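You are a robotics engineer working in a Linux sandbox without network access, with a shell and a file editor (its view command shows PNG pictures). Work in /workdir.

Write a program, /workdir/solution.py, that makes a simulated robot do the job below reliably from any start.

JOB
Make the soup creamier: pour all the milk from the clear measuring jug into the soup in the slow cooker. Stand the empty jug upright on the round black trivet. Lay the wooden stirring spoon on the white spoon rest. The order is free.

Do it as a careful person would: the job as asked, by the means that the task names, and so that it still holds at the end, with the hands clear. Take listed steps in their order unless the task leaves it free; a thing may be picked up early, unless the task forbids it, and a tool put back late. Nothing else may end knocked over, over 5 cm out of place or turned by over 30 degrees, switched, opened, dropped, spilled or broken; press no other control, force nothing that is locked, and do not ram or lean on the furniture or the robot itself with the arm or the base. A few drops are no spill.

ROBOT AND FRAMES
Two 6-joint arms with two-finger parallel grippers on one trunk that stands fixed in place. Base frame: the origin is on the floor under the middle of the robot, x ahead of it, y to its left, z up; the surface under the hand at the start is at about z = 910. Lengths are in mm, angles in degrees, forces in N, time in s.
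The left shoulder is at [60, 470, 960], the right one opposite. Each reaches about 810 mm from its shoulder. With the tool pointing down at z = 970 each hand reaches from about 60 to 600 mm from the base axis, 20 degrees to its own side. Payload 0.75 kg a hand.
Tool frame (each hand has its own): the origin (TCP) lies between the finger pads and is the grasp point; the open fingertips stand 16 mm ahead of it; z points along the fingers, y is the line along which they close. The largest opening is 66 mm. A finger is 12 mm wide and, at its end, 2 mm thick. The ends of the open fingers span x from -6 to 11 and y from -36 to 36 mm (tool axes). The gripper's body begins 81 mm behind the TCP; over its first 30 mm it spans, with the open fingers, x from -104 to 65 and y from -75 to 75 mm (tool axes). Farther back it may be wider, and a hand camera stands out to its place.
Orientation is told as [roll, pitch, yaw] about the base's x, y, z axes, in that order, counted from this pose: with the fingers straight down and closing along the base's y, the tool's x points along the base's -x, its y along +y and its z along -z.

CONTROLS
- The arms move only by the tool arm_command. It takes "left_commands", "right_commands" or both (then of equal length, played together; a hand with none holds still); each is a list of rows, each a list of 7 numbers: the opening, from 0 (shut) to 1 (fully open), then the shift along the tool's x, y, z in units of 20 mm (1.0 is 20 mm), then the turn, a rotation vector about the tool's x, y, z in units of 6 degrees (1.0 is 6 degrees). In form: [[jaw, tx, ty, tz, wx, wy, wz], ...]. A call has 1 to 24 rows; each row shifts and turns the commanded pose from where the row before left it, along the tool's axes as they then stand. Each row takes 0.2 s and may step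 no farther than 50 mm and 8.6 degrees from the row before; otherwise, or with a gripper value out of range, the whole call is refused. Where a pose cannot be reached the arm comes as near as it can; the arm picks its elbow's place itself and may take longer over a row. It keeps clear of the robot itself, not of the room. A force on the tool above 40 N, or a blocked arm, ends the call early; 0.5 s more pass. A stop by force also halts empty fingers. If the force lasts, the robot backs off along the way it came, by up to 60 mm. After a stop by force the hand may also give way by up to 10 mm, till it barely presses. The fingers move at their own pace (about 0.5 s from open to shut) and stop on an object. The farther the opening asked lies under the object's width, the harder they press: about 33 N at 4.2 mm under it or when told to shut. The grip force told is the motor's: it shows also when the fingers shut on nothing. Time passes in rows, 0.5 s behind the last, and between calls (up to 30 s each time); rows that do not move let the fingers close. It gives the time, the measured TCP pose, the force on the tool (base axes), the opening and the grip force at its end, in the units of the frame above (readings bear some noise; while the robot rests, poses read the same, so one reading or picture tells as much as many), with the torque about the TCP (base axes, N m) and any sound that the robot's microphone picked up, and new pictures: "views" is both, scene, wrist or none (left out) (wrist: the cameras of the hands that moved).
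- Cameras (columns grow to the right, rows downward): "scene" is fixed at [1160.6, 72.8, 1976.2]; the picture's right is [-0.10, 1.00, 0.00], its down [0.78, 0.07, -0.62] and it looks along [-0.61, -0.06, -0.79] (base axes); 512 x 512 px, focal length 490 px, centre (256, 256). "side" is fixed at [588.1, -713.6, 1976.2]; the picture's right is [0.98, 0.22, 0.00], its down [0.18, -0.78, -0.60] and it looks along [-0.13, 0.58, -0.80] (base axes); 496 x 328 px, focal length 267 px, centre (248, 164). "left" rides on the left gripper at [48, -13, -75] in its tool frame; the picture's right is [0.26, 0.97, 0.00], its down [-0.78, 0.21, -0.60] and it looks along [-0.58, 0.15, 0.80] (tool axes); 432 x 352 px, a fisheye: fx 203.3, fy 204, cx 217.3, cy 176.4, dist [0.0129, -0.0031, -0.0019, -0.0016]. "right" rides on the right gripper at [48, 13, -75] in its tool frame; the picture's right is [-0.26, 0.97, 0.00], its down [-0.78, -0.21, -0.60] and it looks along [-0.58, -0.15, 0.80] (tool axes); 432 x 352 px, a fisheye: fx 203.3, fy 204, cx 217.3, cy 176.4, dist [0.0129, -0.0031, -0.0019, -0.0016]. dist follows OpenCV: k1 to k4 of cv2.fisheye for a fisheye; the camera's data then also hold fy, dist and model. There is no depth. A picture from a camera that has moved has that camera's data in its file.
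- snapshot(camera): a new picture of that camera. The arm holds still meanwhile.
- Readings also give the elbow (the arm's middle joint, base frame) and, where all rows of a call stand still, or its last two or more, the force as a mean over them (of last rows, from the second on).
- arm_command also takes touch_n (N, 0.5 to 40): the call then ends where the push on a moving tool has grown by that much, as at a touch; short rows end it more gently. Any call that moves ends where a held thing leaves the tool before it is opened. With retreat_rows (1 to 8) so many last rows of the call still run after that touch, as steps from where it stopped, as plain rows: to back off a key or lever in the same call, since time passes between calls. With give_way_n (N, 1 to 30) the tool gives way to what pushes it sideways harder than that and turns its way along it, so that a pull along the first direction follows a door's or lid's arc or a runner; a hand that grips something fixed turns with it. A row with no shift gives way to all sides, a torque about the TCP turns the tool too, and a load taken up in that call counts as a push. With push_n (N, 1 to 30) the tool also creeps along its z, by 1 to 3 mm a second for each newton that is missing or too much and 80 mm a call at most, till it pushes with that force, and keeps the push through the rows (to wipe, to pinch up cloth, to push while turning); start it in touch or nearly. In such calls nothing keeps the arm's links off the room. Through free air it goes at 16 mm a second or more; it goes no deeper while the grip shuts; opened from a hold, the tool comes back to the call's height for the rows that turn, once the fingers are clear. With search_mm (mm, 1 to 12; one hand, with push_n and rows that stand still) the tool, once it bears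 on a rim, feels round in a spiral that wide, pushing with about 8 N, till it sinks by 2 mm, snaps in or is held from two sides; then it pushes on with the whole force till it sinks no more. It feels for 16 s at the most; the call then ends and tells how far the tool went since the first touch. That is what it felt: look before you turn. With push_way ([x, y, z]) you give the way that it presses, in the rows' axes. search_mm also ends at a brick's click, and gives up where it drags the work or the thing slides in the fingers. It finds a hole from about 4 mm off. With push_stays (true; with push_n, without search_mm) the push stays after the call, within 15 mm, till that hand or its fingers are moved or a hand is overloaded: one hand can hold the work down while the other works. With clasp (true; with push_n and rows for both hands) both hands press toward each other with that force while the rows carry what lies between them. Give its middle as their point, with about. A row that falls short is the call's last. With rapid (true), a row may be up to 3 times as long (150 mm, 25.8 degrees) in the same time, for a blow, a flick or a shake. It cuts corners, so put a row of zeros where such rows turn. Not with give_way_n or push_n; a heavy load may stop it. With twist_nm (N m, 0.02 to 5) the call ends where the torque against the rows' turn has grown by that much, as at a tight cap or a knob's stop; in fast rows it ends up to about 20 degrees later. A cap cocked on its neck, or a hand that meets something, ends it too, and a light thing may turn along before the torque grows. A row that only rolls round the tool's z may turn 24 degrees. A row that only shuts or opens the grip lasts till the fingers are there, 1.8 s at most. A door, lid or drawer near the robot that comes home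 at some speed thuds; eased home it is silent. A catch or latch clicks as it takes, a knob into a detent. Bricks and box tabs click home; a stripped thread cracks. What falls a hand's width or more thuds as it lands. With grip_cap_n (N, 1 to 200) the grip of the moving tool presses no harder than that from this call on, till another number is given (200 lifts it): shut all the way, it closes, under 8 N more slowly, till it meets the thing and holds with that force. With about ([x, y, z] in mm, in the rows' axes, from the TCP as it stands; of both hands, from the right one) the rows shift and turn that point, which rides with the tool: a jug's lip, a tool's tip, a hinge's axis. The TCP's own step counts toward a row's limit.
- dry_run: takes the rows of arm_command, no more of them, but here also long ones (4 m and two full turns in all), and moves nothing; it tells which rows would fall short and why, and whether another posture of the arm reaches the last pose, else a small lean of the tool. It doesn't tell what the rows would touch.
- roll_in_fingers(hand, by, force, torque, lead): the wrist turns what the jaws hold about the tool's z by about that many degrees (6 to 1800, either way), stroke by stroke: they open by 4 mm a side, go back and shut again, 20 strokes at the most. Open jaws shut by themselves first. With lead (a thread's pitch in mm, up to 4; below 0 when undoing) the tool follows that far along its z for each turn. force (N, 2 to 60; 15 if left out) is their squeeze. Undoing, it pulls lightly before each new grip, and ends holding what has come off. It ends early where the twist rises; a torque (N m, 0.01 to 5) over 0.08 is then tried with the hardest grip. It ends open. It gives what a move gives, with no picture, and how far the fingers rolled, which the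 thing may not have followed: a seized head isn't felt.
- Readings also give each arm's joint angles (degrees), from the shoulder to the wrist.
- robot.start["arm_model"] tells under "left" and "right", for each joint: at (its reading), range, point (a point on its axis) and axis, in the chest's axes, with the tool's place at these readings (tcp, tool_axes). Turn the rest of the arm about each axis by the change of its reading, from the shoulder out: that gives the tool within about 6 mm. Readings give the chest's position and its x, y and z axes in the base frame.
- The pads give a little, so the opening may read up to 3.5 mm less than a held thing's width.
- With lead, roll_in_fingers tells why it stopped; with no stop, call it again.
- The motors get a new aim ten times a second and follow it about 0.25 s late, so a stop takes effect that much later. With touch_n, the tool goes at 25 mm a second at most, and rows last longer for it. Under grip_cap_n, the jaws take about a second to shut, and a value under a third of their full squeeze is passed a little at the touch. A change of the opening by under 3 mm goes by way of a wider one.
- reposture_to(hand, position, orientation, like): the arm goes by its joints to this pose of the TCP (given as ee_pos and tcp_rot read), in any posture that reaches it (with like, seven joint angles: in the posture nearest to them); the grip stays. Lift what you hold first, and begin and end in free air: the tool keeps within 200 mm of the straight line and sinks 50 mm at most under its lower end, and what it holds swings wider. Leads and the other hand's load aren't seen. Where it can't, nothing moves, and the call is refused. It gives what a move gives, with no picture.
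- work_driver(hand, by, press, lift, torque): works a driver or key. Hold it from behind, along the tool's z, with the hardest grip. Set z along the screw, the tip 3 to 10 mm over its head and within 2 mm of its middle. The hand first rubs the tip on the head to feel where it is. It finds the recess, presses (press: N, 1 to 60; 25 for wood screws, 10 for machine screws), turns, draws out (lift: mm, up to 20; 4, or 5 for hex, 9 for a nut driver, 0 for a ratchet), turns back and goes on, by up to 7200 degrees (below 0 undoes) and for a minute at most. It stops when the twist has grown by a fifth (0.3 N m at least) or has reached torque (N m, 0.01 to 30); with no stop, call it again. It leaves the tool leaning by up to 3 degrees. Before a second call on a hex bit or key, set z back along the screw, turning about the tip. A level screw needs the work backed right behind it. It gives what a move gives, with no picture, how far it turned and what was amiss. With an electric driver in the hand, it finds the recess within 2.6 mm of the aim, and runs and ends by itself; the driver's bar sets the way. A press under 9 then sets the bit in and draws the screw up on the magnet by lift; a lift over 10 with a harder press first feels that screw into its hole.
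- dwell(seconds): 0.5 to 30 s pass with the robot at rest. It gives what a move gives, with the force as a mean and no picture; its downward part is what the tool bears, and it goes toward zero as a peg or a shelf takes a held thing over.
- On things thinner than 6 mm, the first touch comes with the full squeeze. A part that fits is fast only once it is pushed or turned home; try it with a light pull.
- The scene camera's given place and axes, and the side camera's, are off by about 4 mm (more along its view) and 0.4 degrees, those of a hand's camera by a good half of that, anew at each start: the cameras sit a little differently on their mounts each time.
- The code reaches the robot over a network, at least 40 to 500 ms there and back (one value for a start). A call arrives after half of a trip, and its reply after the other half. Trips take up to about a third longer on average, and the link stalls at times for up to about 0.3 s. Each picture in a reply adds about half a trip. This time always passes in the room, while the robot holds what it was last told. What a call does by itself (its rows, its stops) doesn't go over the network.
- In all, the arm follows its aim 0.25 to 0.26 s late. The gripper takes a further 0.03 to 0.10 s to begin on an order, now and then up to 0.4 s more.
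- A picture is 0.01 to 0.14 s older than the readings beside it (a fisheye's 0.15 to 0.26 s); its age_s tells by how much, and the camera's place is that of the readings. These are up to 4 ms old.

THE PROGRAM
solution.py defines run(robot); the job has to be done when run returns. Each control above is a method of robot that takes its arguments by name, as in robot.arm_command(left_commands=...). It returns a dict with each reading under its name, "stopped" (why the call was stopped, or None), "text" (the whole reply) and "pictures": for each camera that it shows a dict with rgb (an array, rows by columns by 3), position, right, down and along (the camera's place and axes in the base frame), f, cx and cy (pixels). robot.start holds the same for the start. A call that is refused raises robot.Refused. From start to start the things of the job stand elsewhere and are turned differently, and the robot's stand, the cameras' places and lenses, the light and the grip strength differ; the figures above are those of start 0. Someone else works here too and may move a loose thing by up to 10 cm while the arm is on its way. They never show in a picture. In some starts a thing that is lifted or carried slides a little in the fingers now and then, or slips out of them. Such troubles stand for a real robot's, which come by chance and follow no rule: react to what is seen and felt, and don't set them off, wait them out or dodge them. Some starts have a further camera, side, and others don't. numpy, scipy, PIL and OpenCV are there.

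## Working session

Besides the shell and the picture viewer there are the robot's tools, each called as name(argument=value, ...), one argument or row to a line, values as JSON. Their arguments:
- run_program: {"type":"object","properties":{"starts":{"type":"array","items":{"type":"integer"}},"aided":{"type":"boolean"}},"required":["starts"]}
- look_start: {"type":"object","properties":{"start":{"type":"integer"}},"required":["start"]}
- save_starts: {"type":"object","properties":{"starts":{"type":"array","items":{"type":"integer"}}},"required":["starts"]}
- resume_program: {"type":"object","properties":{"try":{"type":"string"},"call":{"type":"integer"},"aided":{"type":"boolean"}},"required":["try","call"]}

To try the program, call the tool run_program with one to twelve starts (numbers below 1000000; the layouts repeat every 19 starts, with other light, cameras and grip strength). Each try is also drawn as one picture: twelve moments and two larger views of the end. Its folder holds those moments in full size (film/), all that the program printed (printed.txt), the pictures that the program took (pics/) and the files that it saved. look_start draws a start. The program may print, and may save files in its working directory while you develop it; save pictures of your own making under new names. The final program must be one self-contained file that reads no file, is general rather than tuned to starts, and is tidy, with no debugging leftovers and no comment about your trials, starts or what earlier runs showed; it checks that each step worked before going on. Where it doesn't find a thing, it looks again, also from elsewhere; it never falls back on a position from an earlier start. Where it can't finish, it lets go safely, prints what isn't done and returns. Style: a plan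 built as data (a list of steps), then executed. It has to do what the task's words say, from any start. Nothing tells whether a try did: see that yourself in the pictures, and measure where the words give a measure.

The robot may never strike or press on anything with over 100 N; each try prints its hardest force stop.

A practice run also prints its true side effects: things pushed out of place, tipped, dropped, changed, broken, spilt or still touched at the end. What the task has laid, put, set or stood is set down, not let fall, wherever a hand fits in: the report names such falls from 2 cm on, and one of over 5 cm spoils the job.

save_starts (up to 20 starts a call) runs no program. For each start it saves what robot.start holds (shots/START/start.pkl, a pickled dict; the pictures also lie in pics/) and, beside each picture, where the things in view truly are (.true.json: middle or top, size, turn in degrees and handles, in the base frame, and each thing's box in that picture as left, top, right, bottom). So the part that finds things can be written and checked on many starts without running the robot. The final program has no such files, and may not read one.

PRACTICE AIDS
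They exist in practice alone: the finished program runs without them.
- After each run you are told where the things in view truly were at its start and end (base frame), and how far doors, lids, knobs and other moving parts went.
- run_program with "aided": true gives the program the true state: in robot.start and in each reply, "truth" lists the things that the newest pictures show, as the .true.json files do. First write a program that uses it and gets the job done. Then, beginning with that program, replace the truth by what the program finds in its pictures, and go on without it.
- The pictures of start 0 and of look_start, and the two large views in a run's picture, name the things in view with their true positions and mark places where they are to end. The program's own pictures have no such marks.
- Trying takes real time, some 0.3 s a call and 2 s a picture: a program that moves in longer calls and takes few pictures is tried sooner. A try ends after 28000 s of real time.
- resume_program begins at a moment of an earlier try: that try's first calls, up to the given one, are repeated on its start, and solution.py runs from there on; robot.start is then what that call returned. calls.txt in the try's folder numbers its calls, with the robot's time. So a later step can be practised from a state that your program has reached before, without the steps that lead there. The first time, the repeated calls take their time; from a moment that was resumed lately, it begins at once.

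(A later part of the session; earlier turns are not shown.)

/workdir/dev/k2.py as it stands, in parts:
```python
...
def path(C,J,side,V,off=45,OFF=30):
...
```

View /workdir/dev/c.png

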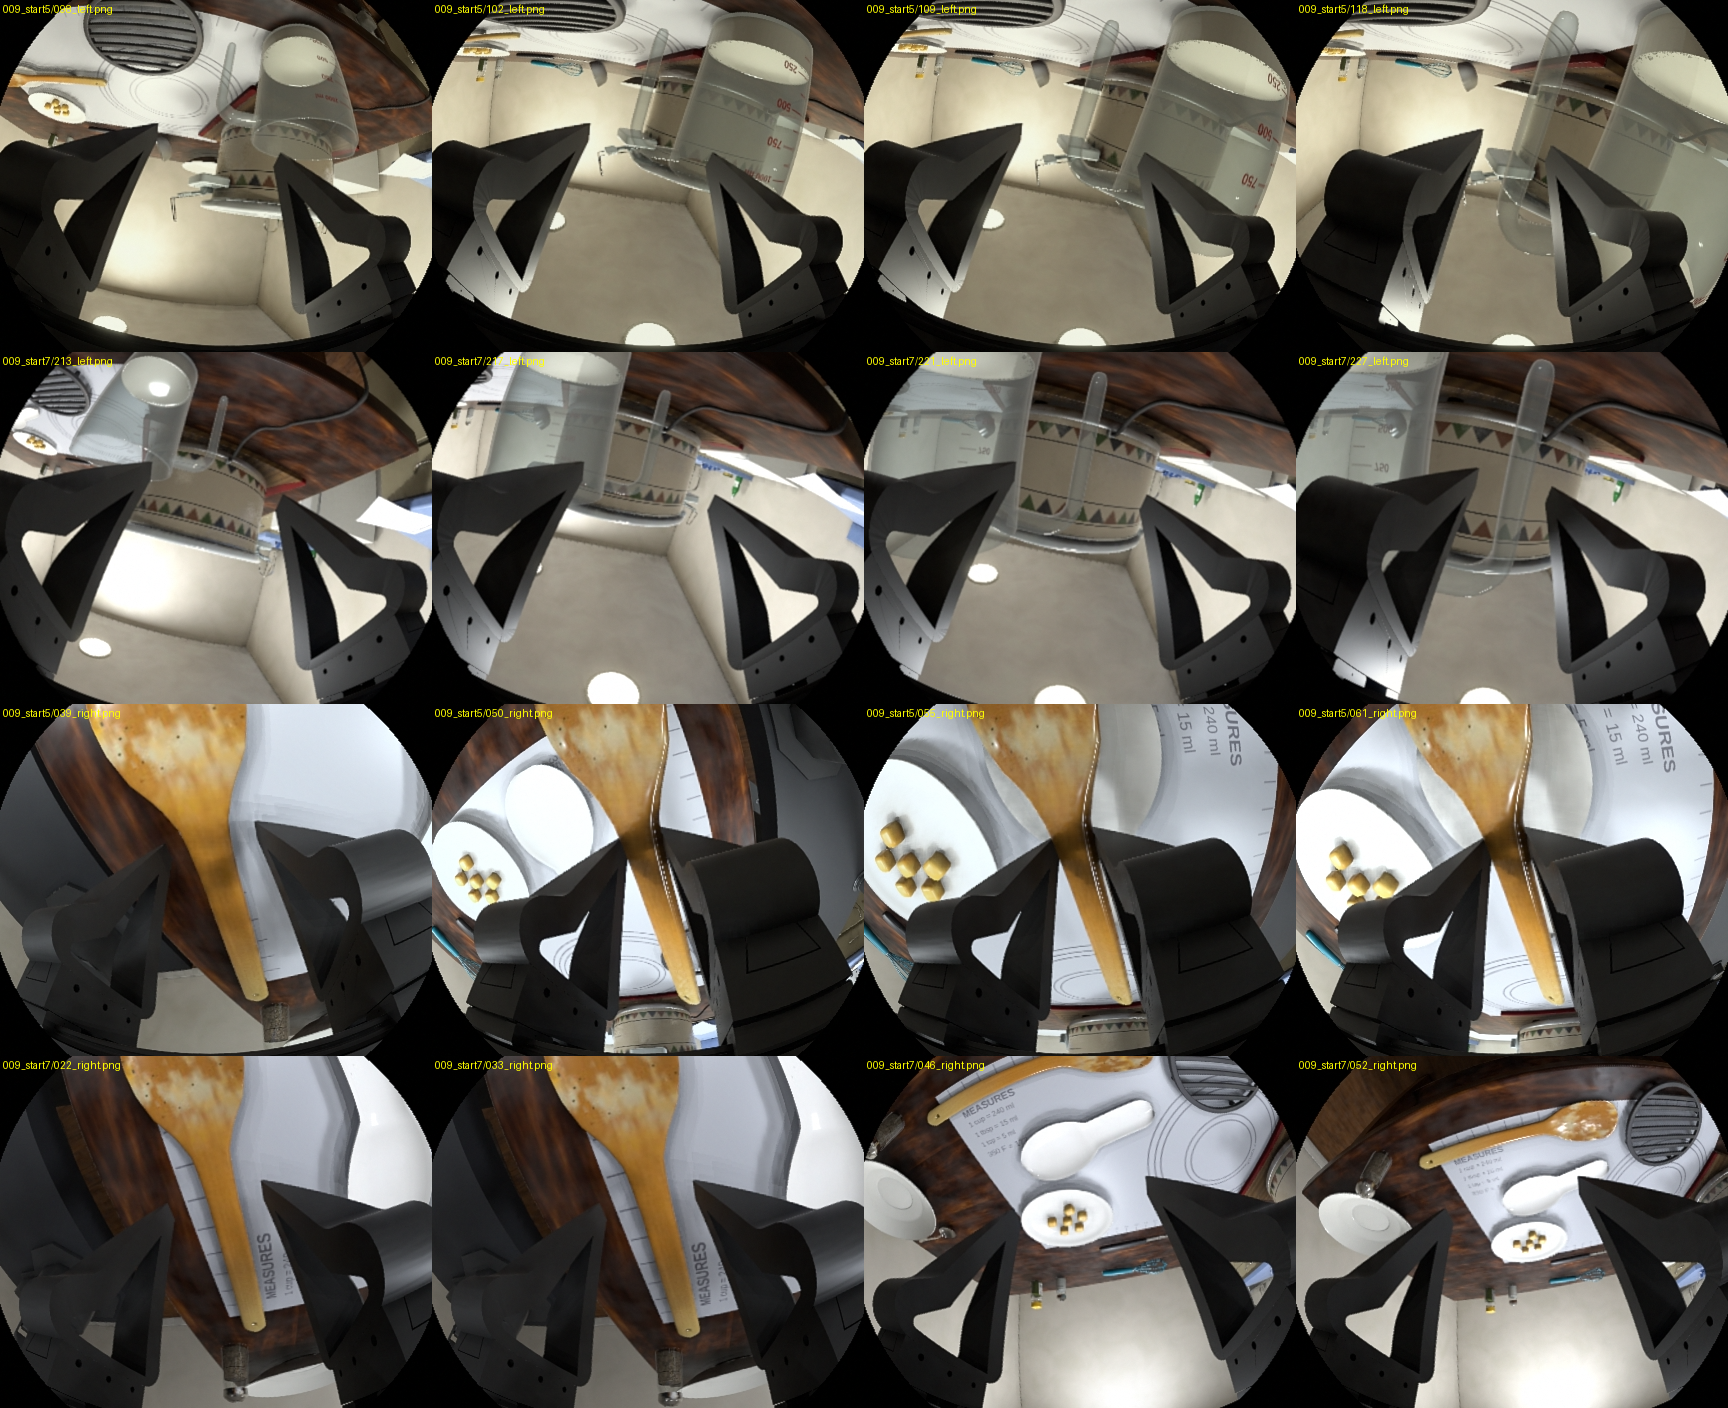

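```bash
cd /workdir; grep -A6 "lower to" runs/009_start7/printed.txt | cut -c1-160 | head -24; grep -A12 "lower to" runs/009_start7/printed.txt | cut -c1-200 | tail -13; sed -n 14,36p runs/009_start7/calls.txt | cut -c1-150; python3 - <<'E'
import sys; sys.path.insert(0,'dev')
import glob
from PIL import Image
fs=['runs/008_start0/pics/031_right.png','runs/009_start5/pics/050_right.png','runs/007_start0/pics/077_left.png','runs/009_start5/pics/143_left.png']
W=Image.new('RGB',(1600,800))
W.paste(Image.open(fs[0]).crop((140,90,300,250)).resize((800,800),Image.BICUBIC),(0,0))
W.paste(Image.open(fs[2]).crop((150,90,310,250)).resize((800,800),Image.BICUBIC),(800,0))
W.save('dev/c.png')
E
```

```text
   lower to 937.5
   right lower t 36 [ 400.1 -320.2  959.3] err [-0.2 -0.4  1. ] F [0.5, 1.1, 3.6] w 46.2 q [ 23.   5. 104.   2.  71. 112.]   
   right lower t 37 [ 401.  -319.8  958.2] err [ 0.7 -0.   3.9] F [1.9, 1.4, 6.1] w 46.2 q [ 23.   5. 104.   2.  70. 112.]   
   right lower t 38 [ 399.1 -320.5  958.5] err [-1.2 -0.7 -2.9] F [-9.7, -3.6, -4.3] w 46.2 q [ 23.   5. 104.   2.  71. 112.]   
   #9 right track wooden spoon [ 399.5 -355.2  919.9   89.8    1.6   -0.8] merit 0.96 fit 0.96 shown 0.81 col 0.90 true [ 399. -350.  917.] yaw 90.0 tilt 3 z [9
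pick up spoon: the fingers missed the wooden spoon
== draw_back
--
   lower to 937.7
   right lower t 85 [ 399.7 -320.6  958.1] err [ 1.1 -0.9  3. ] F [1.3, -0.4, 6.1] w 46.2 q [ 23.   4. 104.   1.  70. 112.]   
   right lower t 86 [ 399.5 -320.5  954.6] err [ 0.9 -0.8  3.5] F [2.6, -0.8, 6.7] w 46.2 q [ 23.   5. 105.   1.  69. 112.]   
   right lower t 87 [ 399.7 -320.1  950.6] err [ 1.1 -0.4  3.5] F [2.6, -0.6, 5.9] w 46.2 q [ 23.   5. 105.   1.  69. 112.]   
   right lower t 88 [ 399.1 -320.2  946.1] err [ 0.5 -0.5  3. ] F [1.4, -0.6, 6.7] w 46.2 q [ 23.   5. 106.   1.  68. 112.]   
   right lower t 90 [ 399.4 -320.1  942.3] err [ 0.8 -0.4  3.2] F [2.0, 1.2, 5.9] w 46.2 q [ 23.   6. 106.   1.  67. 112.]   
   right lower t 91 [ 400.  -320.   938.3] err [ 1.4 -0.3  3.2] F [1.6, 2.1, 6.1] w 46.2 q [ 23.   6. 106.   1.  66. 112.]   
--
   lower to 937.4
   right lower t 137 [ 400.3 -321.5  958.1] err [ 1.7 -0.7  3.4] F [1.6, -0.2, 6.0] w 46.0 q [ 23.   5. 104.   2.  70. 112.]   
   right lower t 138 [ 400.  -321.6  954.1] err [ 1.4 -0.8  3.4] F [1.4, 0.0, 6.4] w 46.0 q [ 23.   5. 105.   2.  69. 112.]   
   right lower t 139 [ 399.7 -321.8  950.4] err [ 1.1 -1.   3.7] F [1.8, -0.6, 6.0] w 46.0 q [ 23.   5. 105.   2.  69. 112.]   
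   right lower t 141 [ 399.9 -321.5  946.6] err [ 1.3 -0.7  3.9] F [1.9, -1.7, 6.6] w 46.0 q [ 23.   5. 106.   2.  68. 112.]   
   right lower t 142 [ 400.6 -321.2  942.5] err [ 2.  -0.4  3.8] F [1.7, -0.7, 6.1] w 46.0 q [ 23.   6. 106.   2.  67. 112.]   
   right lower t 143 [ 400.3 -321.5  938.4] err [ 1.7 -0.7  3.7] F [2.6, -0.6, 6.4] w 46.0 q [ 23.   6. 107.   2.  66. 112.]   
--
   lower to 1008.0
   left lower t 393 [ 485.7    2.1 1070.5] err [ 1.7 -2.3 -9.3] F [4.5, -7.0, 0.4] w 4.7 q [ 56.  23.  85. -92.  28. 100.]  true [ 417.2  -83.2 1042. ] yaw 61.0 tilt 2 z [966.0, 1119.0] 
   left lower t 394 [ 485.3    2.8 1068.7] err [ 1.3 -1.6 -7.1] F [4.7, -4.5, 2.4] w 4.7 q [ 56.  23.  86. -93.  28. 101.]  true [ 417.2  -83.2 1041. ] yaw 61.0 tilt 2 z [965.0, 1116.0] 
   left lower t 395 [ 485.1    2.9 1067.5] err [ 1.1 -1.5 -4.3] F [2.8, -4.1, 2.4] w 4.7 q [ 56.  23.  86. -94.  28. 103.]  true [ 417.2  -83.2 1039. ] yaw 61.0 tilt 2 z [964.0, 1115.0] 
   left lower t 396 [ 484.7    3.  1066.5] err [ 0.7 -1.4 -1.3] F [1.8, -0.2, 3.9] w 4.7 q [ 56.  23.  86. -95.  28. 104.]  true [ 416.2  -83.2 1039. ] yaw 61.0 tilt 2 z [964.0, 1114.0] 
   left lower t 397 [ 484.6    2.7 1063.8] err [ 0.6 -1.7 -0. ] F [1.3, 0.0, 4.9] w 4.7 q [ 56.  23.  87. -96.  28. 105.]  true [ 416.2  -83.2 1036. ] yaw 61.0 tilt 2 z [961.0, 1111.0] 
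   left lower t 399 [ 484.7    2.9 1059.5] err [ 0.7 -1.5 -0.3] F [1.8, -1.2, 3.5] w 4.7 q [ 56.  23.  87. -98.  28. 107.]  true [ 416.2  -83.2 1031. ] yaw 61.0 tilt 2 z [956.0, 1106.0] 
   left lower t 400 [ 484.6    2.8 1054.4] err [ 0.6 -1.6 -1.4] F [2.3, -0.3, 4.9] w 4.7 q [ 56.  24.  88. -99.  28. 108.]  true [ 416.2  -83.2 1026. ] yaw 61.0 tilt 2 z [951.0, 1101.0] 
   left lower t 401 [ 484.5    3.3 1050.7] err [ 0.5 -1.1 -1.1] F [2.9, -0.4, 4.8] w 4.7 q [  56.   24.   88. -100.   28.  110.]  true [ 416.2  -83.2 1023. ] yaw 61.0 tilt 2 z [947.0, 1098.0] 
   left lower t 402 [ 484.4    2.5 1046.2] err [ 0.4 -1.9 -1.6] F [1.2, -1.1, 4.2] w 4.7 q [  56.   24.   88. -102.   28.  111.]  true [ 416.2  -83.2 1018. ] yaw 61.0 tilt 2 z [943.0, 1093.0] 
   left lower t 403 [ 484.3    2.9 1043.2] err [ 0.3 -1.5 -0.6] F [2.3, -1.8, 3.2] w 4.7 q [  56.   24.   89. -103.   28.  112.]  true [ 415.2  -83.2 1015. ] yaw 61.0 tilt 2 z [940.0, 1090.0] 
   left lower t 404 [ 484.4    2.8 1038.9] err [ 0.4 -1.6 -0.9] F [2.7, -2.1, 3.8] w 4.7 q [  56.   25.   89. -104.   28.  114.]  true [ 415.2  -83.2 1011. ] yaw 61.0 tilt 2 z [935.0, 1086.0] 
   left lower t 406 [ 483.9    3.5 1034.9] err [-0.1 -0.9 -0.9] F [1.0, -0.8, 3.7] w 4.7 q [  56.   25.   90. -105.   28.  115.]  true [ 415.2  -82.2 1006. ] yaw 61.0 tilt 2 z [931.0, 1082.0] 
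14 24.2 s snapshot
15 26.9 s arm_command
16 28.1 s arm_command
17 29.2 s arm_command
18 29.7 s snapshot
19 31.1 s arm_command
20 32.2 s arm_command
21 33.3 s arm_command
22 34.5 s arm_command
23 35.6 s arm_command
24 36.7 s arm_command
25 37.9 s arm_command
26 39.1 s arm_command
27 39.5 s snapshot
28 41.7 s arm_command
29 43.3 s arm_command
30 45.6 s arm_command
31 48.4 s arm_command
32 52.0 s arm_command
33 52.4 s snapshot
34 54.1 s snapshot
35 58.3 s arm_command
36 59.4 s arm_command
```

View /workdir/dev/c.png

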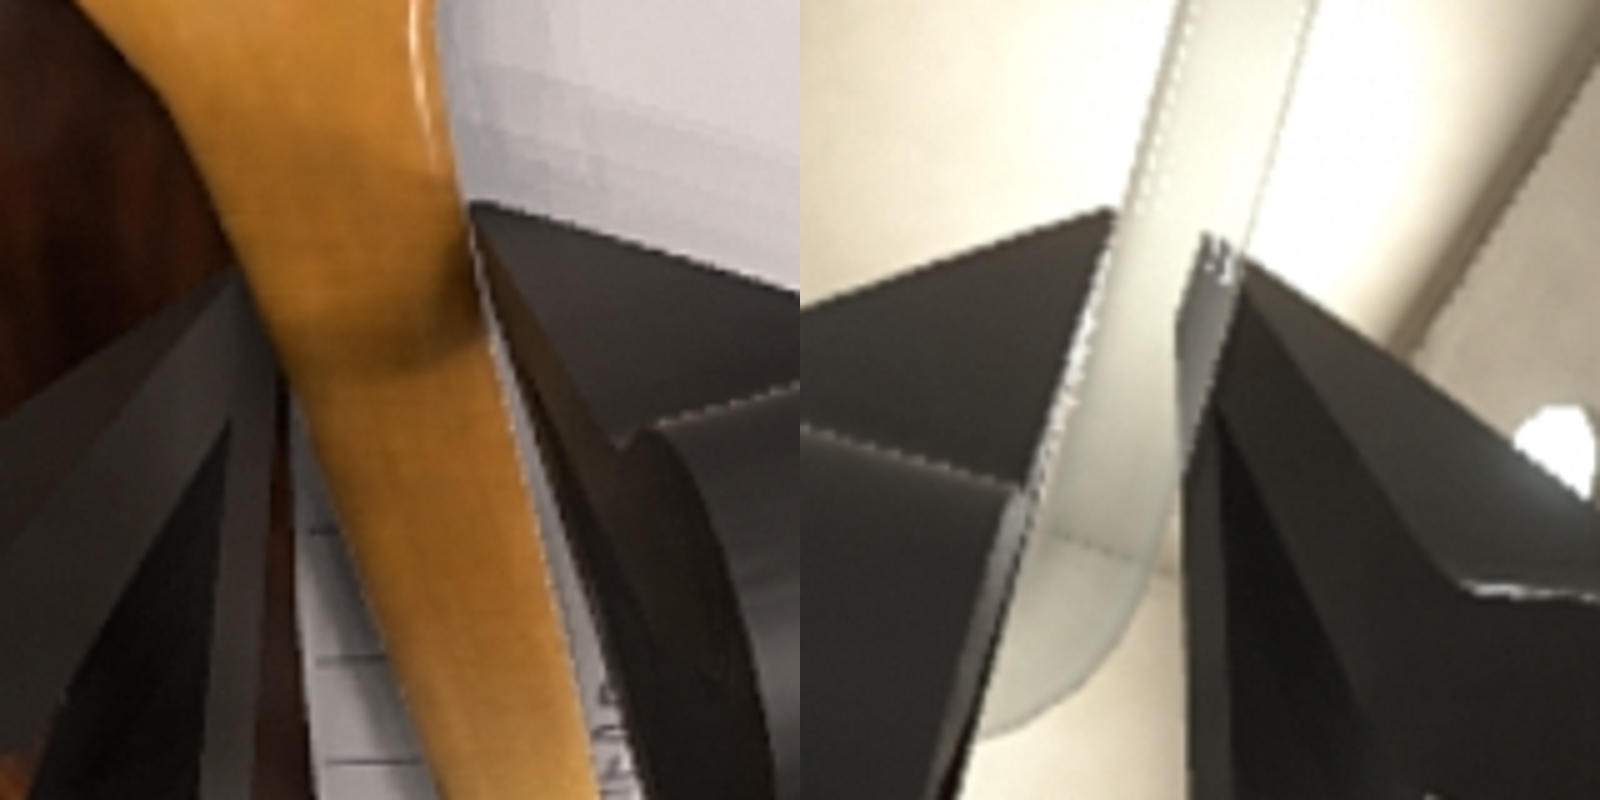

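```bash
cd /workdir && cat build.sh && wc -l src/* dev/log.py && cat src/a_geom.py src/c_arm.py
```

```text
#!/bin/sh
cd /workdir; cat src/a_geom.py src/b_vision.py src/c_arm.py src/d_job.py > solution.py
[ "$1" = log ] && cat dev/log.py >> solution.py
python3 -c "import solution" && wc -l solution.py; rm -rf __pycache__
  102 src/a_geom.py
  387 src/b_vision.py
  122 src/c_arm.py
  387 src/d_job.py
   65 dev/log.py
 1063 total
from dataclasses import dataclass
from functools import cached_property
from typing import Callable

import cv2
import numpy as np
from scipy import fft
from scipy.spatial.transform import Rotation

TABLE = 910.0


# ---------------------------------------------------------------- poses (4 x 4; mm, degrees)

def shift(x=0.0, y=0.0, z=0.0):
    pose = np.eye(4)
    pose[:3, 3] = x, y, z
    return pose


def turn(x=0.0, y=0.0, z=0.0):
    """The pose that a rotation vector gives."""
    pose = np.eye(4)
    pose[:3, :3] = cv2.Rodrigues(np.radians([x, y, z]))[0]
    return pose


def place(pose):
    return pose[:3, 3]


def yaw_of(pose):
    return heading(pose[:3, 0])


def tilt_of(pose):
    return np.degrees(np.arccos(np.clip(pose[2, 2], -1, 1)))


def heading(vector):
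    return np.degrees(np.arctan2(vector[1], vector[0]))


def wrap(angle):
    return (angle + 180) % 360 - 180


def carry(pose, points):
    return np.asarray(points, float) @ pose[:3, :3].T + pose[:3, 3]


def inverse(pose):
    return np.linalg.inv(pose)


def rotation_vector(matrix):
    return Rotation.from_matrix(matrix[:3, :3]).as_rotvec(degrees=True)


def nudged(pose, change):
    """The pose shifted by change[:3] and turned about its own origin by change[3:], in base axes."""
    return shift(*(place(pose) + change[:3])) @ turn(*change[3:]) @ shift(*-place(pose)) @ pose


def difference(pose, start):
    """The change that nudges start into pose."""
    return np.r_[place(pose) - place(start), rotation_vector(pose[:3, :3] @ start[:3, :3].T)]


def distance(a, b):
    return np.linalg.norm(place(a) - place(b))


def flat_distance(a, b):
    return np.linalg.norm(place(a)[:2] - place(b)[:2])


def pointing(yaw, dip):
    """Tool axes with the fingers heading at yaw and dipping below the level, the camera underneath."""
    return turn(z=yaw) @ turn(y=dip + 90)


def facing(tool):
    """The yaw that pointing() would take for this tool pose."""
    return wrap(heading(tool[:3, 1]) - 90)


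def levelled(pose):
    return shift(*place(pose)) @ turn(z=yaw_of(pose))


def unit(vectors):
    return vectors / (np.linalg.norm(vectors, axis=-1, keepdims=True) + 1e-9)


def way_out(point, pose, span, clearance):
    """The level shift that takes a point to a clearance from the span of a pose's x axis."""
    along = np.clip(carry(inverse(pose), point)[0], *span)
    away = (point - carry(pose, (along, 0, 0))) * (1, 1, 0)
    return unit(away) * max(0.0, clearance - np.linalg.norm(away))


# ---------------------------------------------------------------- the arms

FULL_OPENING = 66.0
FINGERTIP = 16.0


class Trouble(Exception):
    """A step did not work."""


@dataclass
class Load:
    """A thing in a hand."""
    name: str
    grip: np.ndarray        # the hand's pose in the thing's frame
    origin: np.ndarray      # where the thing was taken from


def between(start, end, mm, degrees):
    """Poses on the straight way from start to end, no farther apart than mm and degrees."""
    change = difference(end, start)
    count = int(max(1, np.ceil(np.linalg.norm(change[:3]) / mm), np.ceil(np.linalg.norm(change[3:]) / degrees)))
    return [nudged(start, change * (i + 1) / count) for i in range(count)]


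class Arm:
    """One arm, moved by poses in the base frame."""

    def __init__(self, robot, side):
        self.robot, self.side, self.reading = robot, side, robot.start
        self.aim = self.home = self.pose
        self.opening, self.load = FULL_OPENING, None
        model = robot.start["arm_model"][side]
        shoulder, elbow, wrist = (np.array(model["point"][i]) for i in (1, 3, 5))
        self.shoulder = shoulder + robot.start["chest position"]
        self.links = [np.linalg.norm(link) for link in (elbow - shoulder, wrist - elbow, model["tcp"] - wrist)]

    @property
    def pose(self):
        roll, pitch, yaw = self.reading[self.side + "_tcp_rot"]
        return shift(*self.reading[self.side + "_ee_pos"]) @ turn(z=yaw) @ turn(y=pitch) @ turn(x=roll) @ turn(y=180)

    @property
    def width(self):
        return self.reading[self.side + "_gripper_width"]

    def inward(self, point):
        """The level direction from a point to the shoulder."""
        return unit((self.shoulder - point) * (1, 1, 0))

    def stretch(self, pose):
        """The wrist's distance from the shoulder, as a share of the straight arm."""
        return np.linalg.norm(carry(pose, (0, 0, -self.links[2])) - self.shoulder) / sum(self.links[:2])

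    def within_reach(self, pose):
        """A pose in free air, drawn toward the shoulder as far as the arm needs."""
        nearer = [shift(*self.inward(place(pose)) * mm) @ pose for mm in range(0, 300, 5)]
        return next((near for near in nearer if self.stretch(near) < 0.94), pose)

    def rows(self, poses):
        steps = [inverse(before) @ pose for before, pose in zip([self.aim, *poses], poses)]
        return [[self.opening / FULL_OPENING, *(place(step) / 20).tolist(), *(rotation_vector(step) / 6).tolist()]
                for step in steps]

    def play(self, poses):
        """Go through the poses, one a row, watching the way and the grip."""
        for first in range(0, len(poses), 24):
            part = poses[first:first + 24]
            self.reading = self.robot.arm_command(**{self.side + "_commands": self.rows(part)})
            astray = self.reading["stopped"] or distance(self.pose, part[-1]) > 45
            self.aim = self.pose if astray else part[-1]
            if self.load and self.width < 3:
                lost, self.load = self.load, None
                raise Trouble(f"the {lost.name} slipped out of the {self.side} hand")
            if astray:
                raise Trouble(f"the {self.side} arm did not get there: {self.reading['stopped'] or 'out of reach'}")

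    def move(self, *targets, mm=20, degrees=6):
        self.play([pose for start, end in zip([self.aim, *targets], targets) for pose in between(start, end, mm, degrees)])

    def swing(self, target, **pace):
        """Move, taking a wide turn by way of facing ahead, where the wrist has room."""
        start, end = facing(self.aim), facing(target)
        halfway = shift(*(place(self.aim) + place(target)) / 2) @ pointing((start + end) / 2, 90)
        self.move(*([halfway] if abs(end - start) > 150 else []), target, **pace)

    def settle(self, target):
        """Make up for the soft joints until the hand rests at the target."""
        for _ in range(4):
            error = difference(target, self.pose)
            if np.linalg.norm(error[:3]) < 1.5 and np.linalg.norm(error[3:]) < 1.5:
                break
            self.move(nudged(self.aim, error), mm=10)

    def lower(self, height):
        """Sink straight down to a height, or until something bears the hand; then ease off."""
        heights = [(place(self.aim)[2], place(self.pose)[2])]
        while heights[-1][1] > height + 1:
            self.move(shift(z=-min(4, heights[-1][1] - height)) @ self.aim)
            heights.append((place(self.aim)[2], place(self.pose)[2]))
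            asked, sunk = np.subtract(heights[-3:][0], heights[-1])
            lag = heights[-1][1] - heights[-1][0]
            if lag > 22 or (lag > 3 and len(heights) > 2 and sunk < 0.4 * asked):
                self.move(shift(z=asked - sunk) @ self.aim)
                break

    def wait(self, seconds):
        self.play([self.aim] * round(seconds / 0.2))

    def set_opening(self, opening):
        self.opening = opening
        self.wait(0.8)

    def look(self):
        self.wait(0.2)
        return View(self.robot.snapshot(camera=self.side)["pictures"][self.side], self.pose, self.width)

    def park(self):
        self.opening = FULL_OPENING
        self.swing(self.home, mm=25, degrees=7)
```

```bash
cd /workdir && cat src/d_job.py
```

```text
# ---------------------------------------------------------------- finding things in the room

SURE = 0.6      # the least merit that counts as a find
LOOKOUTS = {"left": [(400, 150), (400, -50), (380, 350), (300, 100)],
            "right": [(450, -350), (420, -150), (450, -550), (300, -350)]}


class Job:
    """The robot, and where it last saw each thing."""

    def __init__(self, robot):
        self.robot = robot
        self.left, self.right = Arm(robot, "left"), Arm(robot, "right")
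        self.cameras = [name for name in robot.start["pictures"] if name not in ("left", "right")]
        self.seen = {}
        self.jug = FULL_JUG

    def fixed_sightings(self, shape):
        """The sure finds of the fixed cameras, the best first."""
        found = []
        for camera in self.cameras:
            view = View(self.robot.snapshot(camera=camera)["pictures"][camera])
            if shape is not CROCK and CROCK.name in self.seen:
                view.hide(carry(self.seen[CROCK.name], oval(*CROCK_OUTSIDE, CROCK_HEIGHT)))
            found.append(search(view, shape))
        return sorted((sighting for sighting in found if sighting.merit > SURE), key=lambda sighting: -sighting.merit)

    def guesses(self, arm, shape):
        """Where a thing may be: by the fixed cameras, where it just was, then by a free hand's camera."""
        for sighting in self.fixed_sightings(shape):
            yield levelled(sighting.pose)
        if shape.name in self.seen:
            yield levelled(self.seen[shape.name])
        for x, y in [] if arm.load else LOOKOUTS[arm.side]:
            arm.swing(arm.within_reach(shift(x, y, TABLE) @ pointing(0, 60) @ shift(z=-330)))
            sighting = search(arm.look(), shape)
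            if sighting.merit > SURE - 0.1:
                yield levelled(sighting.pose)

    def find(self, arm, shape, *viewpoints):
        """A thing's pose as the hand's camera sees it from one of the viewpoints, which go with its pose."""
        for guess in self.guesses(arm, shape):
            for viewpoint in viewpoints * 2:
                arm.swing(arm.within_reach(viewpoint(guess)))
                sighting = spot(look_past_load(arm), shape, guess)
                if sighting.merit > SURE:
                    self.seen[shape.name] = sighting.pose
                    if flat_distance(sighting.pose, guess) < 50:
                        return sighting.pose
                    guess = levelled(sighting.pose)
        raise Trouble(f"the {shape.name} is not to be found")


def look_past_load(arm):
    """A picture from the hand without the spoon that it may hold, whose seat in the fingers is noted."""
    view = arm.look()
    if arm.load and arm.load.name == SPOON.name:
        spoon = track(view, SPOON, arm.pose @ inverse(arm.load.grip), (9, 18, 9))
        if spoon.fit > SURE:
            arm.load.grip = inverse(spoon.pose) @ arm.pose
        hide_spoon(view, arm.pose @ inverse(arm.load.grip))
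    return view


def confirm(view, shape, pose, reach):
    """The pose of a thing that has to be within reach of where it was seen before."""
    sighting = track(view, shape, pose, (reach,) * 3)
    if sighting.fit < SURE or distance(sighting.pose, pose) > 1.5 * reach:
        raise Trouble(f"the {shape.name} is no longer where it was")
    return sighting.pose


def close_in(arm, shape, pose, stations):
    """Go by stations (the hand's pose in the thing's frame, and how far off the thing may be), looking at each."""
    for station, reach in stations:
        arm.swing(pose @ station, mm=15)
        arm.settle(pose @ station)
        pose = confirm(arm.look(), shape, pose, reach)
    return pose


def grasp(arm, shape, pose, widths):
    arm.set_opening(0)
    arm.wait(0.6)
    if not widths[0] < arm.width < widths[1]:
        raise Trouble(f"the fingers missed the {shape.name}")
    arm.load = Load(shape.name, inverse(pose) @ arm.pose, pose)


def release(arm, opening):
    arm.load = None
    arm.set_opening(opening)


def overview(pose):
    return shift(*place(pose)) @ pointing(0, 70) @ shift(z=-250)


# ---------------------------------------------------------------- the spoon

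SPOON_NECK = 36.0
SPOON_CARRIED = 120.0
SPOON_ON_REST = shift(x=-32, z=15) @ turn(y=3)


def find_rest(job):
    if not job.right.load:
        job.find(job.right, REST, overview)


def pick_up_spoon(job):
    arm = job.right
    if arm.load:
        return
    spoon = job.find(arm, SPOON, overview)
    handle_ahead = -120 < wrap(yaw_of(spoon) + 180) < 160
    grip = shift(SPOON_NECK, 0, FINGERTIP) @ pointing(180 if handle_ahead else 0, 90)
    arm.opening = 46.0
    spoon = close_in(arm, SPOON, levelled(spoon), [(grip @ shift(x=35, z=-130), 27), (grip @ shift(z=-35), 15)])
    arm.settle(spoon @ grip @ shift(z=-25))
    arm.lower(place(spoon @ grip)[2] + 1)
    spoon = confirm(arm.look(), SPOON, spoon, 9)
    grasp(arm, SPOON, spoon, (14, 30))
    arm.move(shift(z=SPOON_CARRIED) @ arm.aim, mm=10)


def lay_spoon(job):
    arm = job.right

    def beside(side, height):
        def viewpoint(rest):
            hand = rest @ shift(x=-15, z=height) @ arm.load.grip
            return shift(*unit(arm.inward(place(hand)) * (1, 0, 0)) * side) @ hand
        return viewpoint

    rest = job.find(arm, REST, beside(100, SPOON_CARRIED), beside(-90, SPOON_CARRIED + 60))
    for height in (35, 20):
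        hand = shift(z=height) @ rest @ SPOON_ON_REST @ arm.load.grip
        arm.move(shift(z=max(0, place(arm.aim)[2] - place(hand)[2]) / 2) @ hand, hand, mm=12)
        arm.settle(hand)
        rest = confirm(look_past_load(arm), REST, rest, 12)
    set_spoon_down(arm, rest @ SPOON_ON_REST)


def set_spoon_down(arm, spoon):
    hand = spoon @ arm.load.grip
    arm.settle(shift(z=place(arm.pose)[2] - place(hand)[2]) @ hand)
    arm.lower(place(hand)[2] + 1)
    release(arm, arm.width + 10)
    arm.move(shift(z=SPOON_CARRIED) @ arm.aim, mm=10)


def put_spoon_back(job):
    arm = job.right
    above = arm.load.origin @ arm.load.grip
    arm.move(shift(z=SPOON_CARRIED / 2) @ arm.aim)
    arm.swing(shift(z=SPOON_CARRIED) @ above)
    arm.move(shift(z=30) @ above)
    set_spoon_down(arm, arm.load.origin)


def check_spoon(job):
    arm = job.right
    arm.opening = FULL_OPENING
    arm.swing(arm.within_reach(overview(job.seen[REST.name])))
    view = arm.look()
    spoon = spot(view, SPOON, levelled(job.seen[REST.name]) @ SPOON_ON_REST)
    hide_spoon(view, spoon.pose)
    rest = track(view, REST, levelled(spoon.pose) @ shift(*-place(SPOON_ON_REST)), (21, 21, 12))
    if spoon.merit < SURE or rest.fit < SURE:
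        raise Trouble("the spoon is not seen on its rest")
    job.seen.update({SPOON.name: spoon.pose, REST.name: rest.pose})
    bowl, handle = carry(inverse(rest.pose) @ spoon.pose, [(110, 0, 0), (-60, 0, 0)])
    if not 35 < bowl[0] < 105 or abs(bowl[1]) > 20 or abs(handle[1]) > 20:
        raise Trouble("the spoon does not lie well on its rest")


# ---------------------------------------------------------------- the jug

HANDLE_GRIP = shift(95.5, 0, 100)
LIP = shift(-JUG_MOUTH - SPOUT, 0, JUG_HEIGHT)
JUG_CARRIED = TABLE + CROCK_HEIGHT + 55     # the height of its lowest point over the slow cooker
LAST_TILT = 105


def find_crock(job):
    found = [sighting.pose for sighting in job.fixed_sightings(CROCK)]
    if found:
        agreed = [place(pose) for pose in found if flat_distance(pose, found[0]) < 50]
        job.seen[CROCK.name] = shift(*np.mean(agreed, 0)[:2], TABLE) @ turn(z=yaw_of(found[0]))
    elif CROCK.name not in job.seen:
        job.find(job.left, CROCK, lambda crock: shift(z=CROCK_HEIGHT) @ overview(crock))


def clear_of_crock(job, jug):
    """The jug's pose, shifted to where it can rise past the slow cooker's rim and lid clips."""
    return shift(*way_out(place(jug), job.seen[CROCK.name], (-110, 110), 240)) @ jug


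def carried(job, jug):
    """The hand's pose with the jug high over a place."""
    return job.left.within_reach(shift(z=JUG_CARRIED + 10 - place(jug)[2]) @ clear_of_crock(job, jug) @ job.left.load.grip)


def jug_view(jug):
    return shift(*place(jug)) @ shift(z=JUG_HEIGHT / 2) @ pointing(0, 50) @ shift(z=-260)


def pick_up_jug(job):
    """One finger goes between the handle and the wall; the hand comes from the side of the robot."""
    arm = job.left
    if arm.load:
        return
    jug = levelled(job.find(arm, job.jug, jug_view))
    across_handle = min((-90, 90), key=lambda yaw: abs(wrap(yaw_of(jug) + yaw - 10)))
    steep, grip = (HANDLE_GRIP @ pointing(across_handle, dip) for dip in (45, 15))
    jug = close_in(arm, job.jug, jug, [(steep @ shift(z=-150), 27), (grip @ shift(z=-95), 21), (grip @ shift(z=-45), 12)])
    arm.set_opening(36.0)
    jug = close_in(arm, job.jug, jug, [(grip @ shift(z=4), 9)])
    grasp(arm, job.jug, jug, (5, 14))
    arm.load.grip = grip @ shift(z=4)
    arm.move(shift(z=40) @ arm.aim, mm=5)
    arm.move(shift(z=60) @ clear_of_crock(job, jug) @ arm.load.grip, carried(job, jug), mm=15)


def pouring(job, tilt, back):
    """The hand's pose with the jug tilted, its lip that far from the soup's middle, turned to spare the arm's reach."""
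    arm, middle = job.left, place(job.seen[CROCK.name])
    under_lip = JUG_HEIGHT * np.cos(np.radians(tilt)) - (JUG_MOUTH + SPOUT - JUG_FOOT) * np.sin(np.radians(tilt))
    lip = middle + arm.inward(middle) * (back + max(0, 50 - tilt))
    poses = [shift(*lip[:2], JUG_CARRIED + max(0, under_lip)) @ turn(z=yaw) @ turn(y=-tilt) @ inverse(LIP) @ arm.load.grip
             for yaw in range(360)]
    return min(poses, key=arm.stretch)


def pour_milk(job):
    arm = job.left
    if job.jug is EMPTY_JUG:
        return
    arm.move(pouring(job, 0, 60), mm=12, degrees=3)
    find_crock(job)
    back = next((back for back in range(25, 55, 5) if arm.stretch(pouring(job, 60, back)) < 0.95), 55)
    arm.move(*(pouring(job, tilt, back) for tilt in range(0, 61, 10)), mm=10, degrees=3)
    arm.move(*(pouring(job, tilt, back) for tilt in range(65, LAST_TILT + 1, 5)), mm=6, degrees=1.3)
    arm.wait(4)
    if tilt_of(arm.pose @ inverse(arm.load.grip)) < 95:
        raise Trouble("the jug did not tip far enough")
    job.jug = EMPTY_JUG
    arm.move(*(pouring(job, tilt, back) for tilt in range(LAST_TILT - 15, -1, -15)), mm=15, degrees=4)


def trivet_view(trivet):
    return shift(*place(trivet)) @ shift(z=70) @ pointing(65, 50) @ shift(z=-320)


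def place_on_trivet(job, trivet):
    """The jug's place: the trivet's middle, or a little off it if the spoon's handle reaches there."""
    middle = place(trivet) + (0, 0, TRIVET_HEIGHT)
    if SPOON.name not in job.seen:
        return middle
    aside = way_out(middle, job.seen[SPOON.name], (-150, 150), 92)
    return middle + unit(aside) * min(25, np.linalg.norm(aside))


def stand_jug(job):
    """The left hand carries, while the right hand's camera tells how the jug hangs over the trivet."""
    arm, watcher = job.left, job.right
    trivet = job.find(watcher, TRIVET, trivet_view)
    goal = place_on_trivet(job, trivet)
    handle_side = np.sign(wrap(-facing(arm.load.grip)))
    yaw = heading(-arm.inward(goal)) + 120 * handle_side
    jug = shift(*goal[:2], TABLE + TRIVET_HEIGHT + 45) @ turn(z=yaw)
    arm.move(carried(job, jug), clear_of_crock(job, jug) @ arm.load.grip, jug @ arm.load.grip, mm=18, degrees=5)
    hanging = shift(*goal) @ shift(z=45) @ turn(z=yaw)
    for _ in range(4):
        arm.settle(jug @ arm.load.grip)
        view = watcher.look()
        over, under = track(view, job.jug, hanging, (45, 45, 27)), spot(view, TRIVET, trivet)
        if under.merit < SURE - 0.1:
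            raise Trouble("the trivet is no longer in view")
        trivet = job.seen[TRIVET.name] = under.pose
        hanging = over.pose if over.merit > SURE - 0.1 else hanging
        miss = shift(*(place_on_trivet(job, trivet) - place(hanging))[:2])
        if np.linalg.norm(place(miss)) < 8:
            break
        jug, hanging = miss @ jug, miss @ hanging
        arm.move(miss @ arm.aim, mm=10)
    set_jug_down(arm, place(jug)[2] - 45)


def set_jug_down(arm, height):
    arm.lower(height + place(arm.load.grip)[2] - 20)
    release(arm, 38.0)
    arm.move(shift(*unit(arm.aim[:3, 2] * (1, 1, 0)) * -45) @ arm.aim, mm=6)
    arm.move(arm.aim @ shift(z=-50), mm=12)
    arm.park()


def put_jug_back(job):
    arm, jug = job.left, job.left.load.origin
    above = shift(z=45) @ jug
    arm.move(carried(job, jug), clear_of_crock(job, above) @ arm.load.grip, above @ arm.load.grip, mm=15, degrees=4)
    set_jug_down(arm, place(jug)[2])


def check_jug(job):
    arm, trivet = job.right, job.seen[TRIVET.name]
    arm.swing(arm.within_reach(trivet_view(trivet)))
    view = arm.look()
    trivet = spot(view, TRIVET, trivet)
    x, y, z = place(trivet.pose)
    empty, full = (search(view, shape, (x - 200, x + 200, y - 200, y + 200), z + TRIVET_HEIGHT)
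                   for shape in (EMPTY_JUG, FULL_JUG))
    if min(trivet.merit, max(empty.merit, full.merit)) < SURE - 0.1:
        raise Trouble("the jug is not seen standing on the trivet")
    job.seen.update({TRIVET.name: trivet.pose, EMPTY_JUG.name: empty.pose})
    if full.merit > empty.merit + 0.05:
        job.jug = FULL_JUG
        raise Trouble("there is still milk in the jug")
    if flat_distance(empty.pose, trivet.pose) > TRIVET_RADIUS - JUG_FOOT:
        raise Trouble("the jug stands off the trivet's middle")


# ---------------------------------------------------------------- the plan

ATTEMPTS = 5


@dataclass(frozen=True)
class Chore:
    """A part of the job. When one of its steps fails, the hands draw back and it begins anew."""
    words: str
    steps: tuple
    check: Callable
    put_back: Callable


PLAN = [
    Chore("lay the spoon on the spoon rest",
          (find_rest, pick_up_spoon, lay_spoon), check_spoon, put_spoon_back),
    Chore("pour the milk into the soup and stand the jug on the trivet",
          (find_crock, pick_up_jug, pour_milk, stand_jug), check_jug, put_jug_back),
]


def attempt(job, *steps):
    """Run the steps in turn, as far as they work; tells whether all did."""
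    for step in steps:
        try:
            step(job)
        except (Trouble, job.robot.Refused) as trouble:
            print(f"{step.__name__.replace('_', ' ')}: {trouble}")
            return False
    return True


def draw_back(job):
    """Free the empty hands from whatever they are at."""
    for arm in (job.left, job.right):
        if not arm.load and distance(arm.aim, arm.home) > 1:
            arm.set_opening(max(arm.opening, 36.0))
            arm.move(arm.within_reach(arm.aim @ shift(z=-90)), mm=10)
            arm.park()


def park(job):
    for arm in (job.left, job.right):
        if not arm.load and distance(arm.aim, arm.home) > 1:
            arm.park()


def carry_out(job, chore):
    for _ in range(ATTEMPTS):
        if attempt(job, *chore.steps, chore.check, park):
            return True
        attempt(job, draw_back)
    if job.left.load or job.right.load:
        attempt(job, chore.put_back, park)
    return False


def run(robot):
    job = Job(robot)
    done = [carry_out(job, chore) for chore in PLAN]
    for chore, worked in zip(PLAN, done):
        still_holds = worked and (chore is PLAN[-1] or attempt(job, chore.check, park) or carry_out(job, chore))
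        print(f"{'Done' if still_holds else 'NOT DONE'}: {chore.words}.")
```

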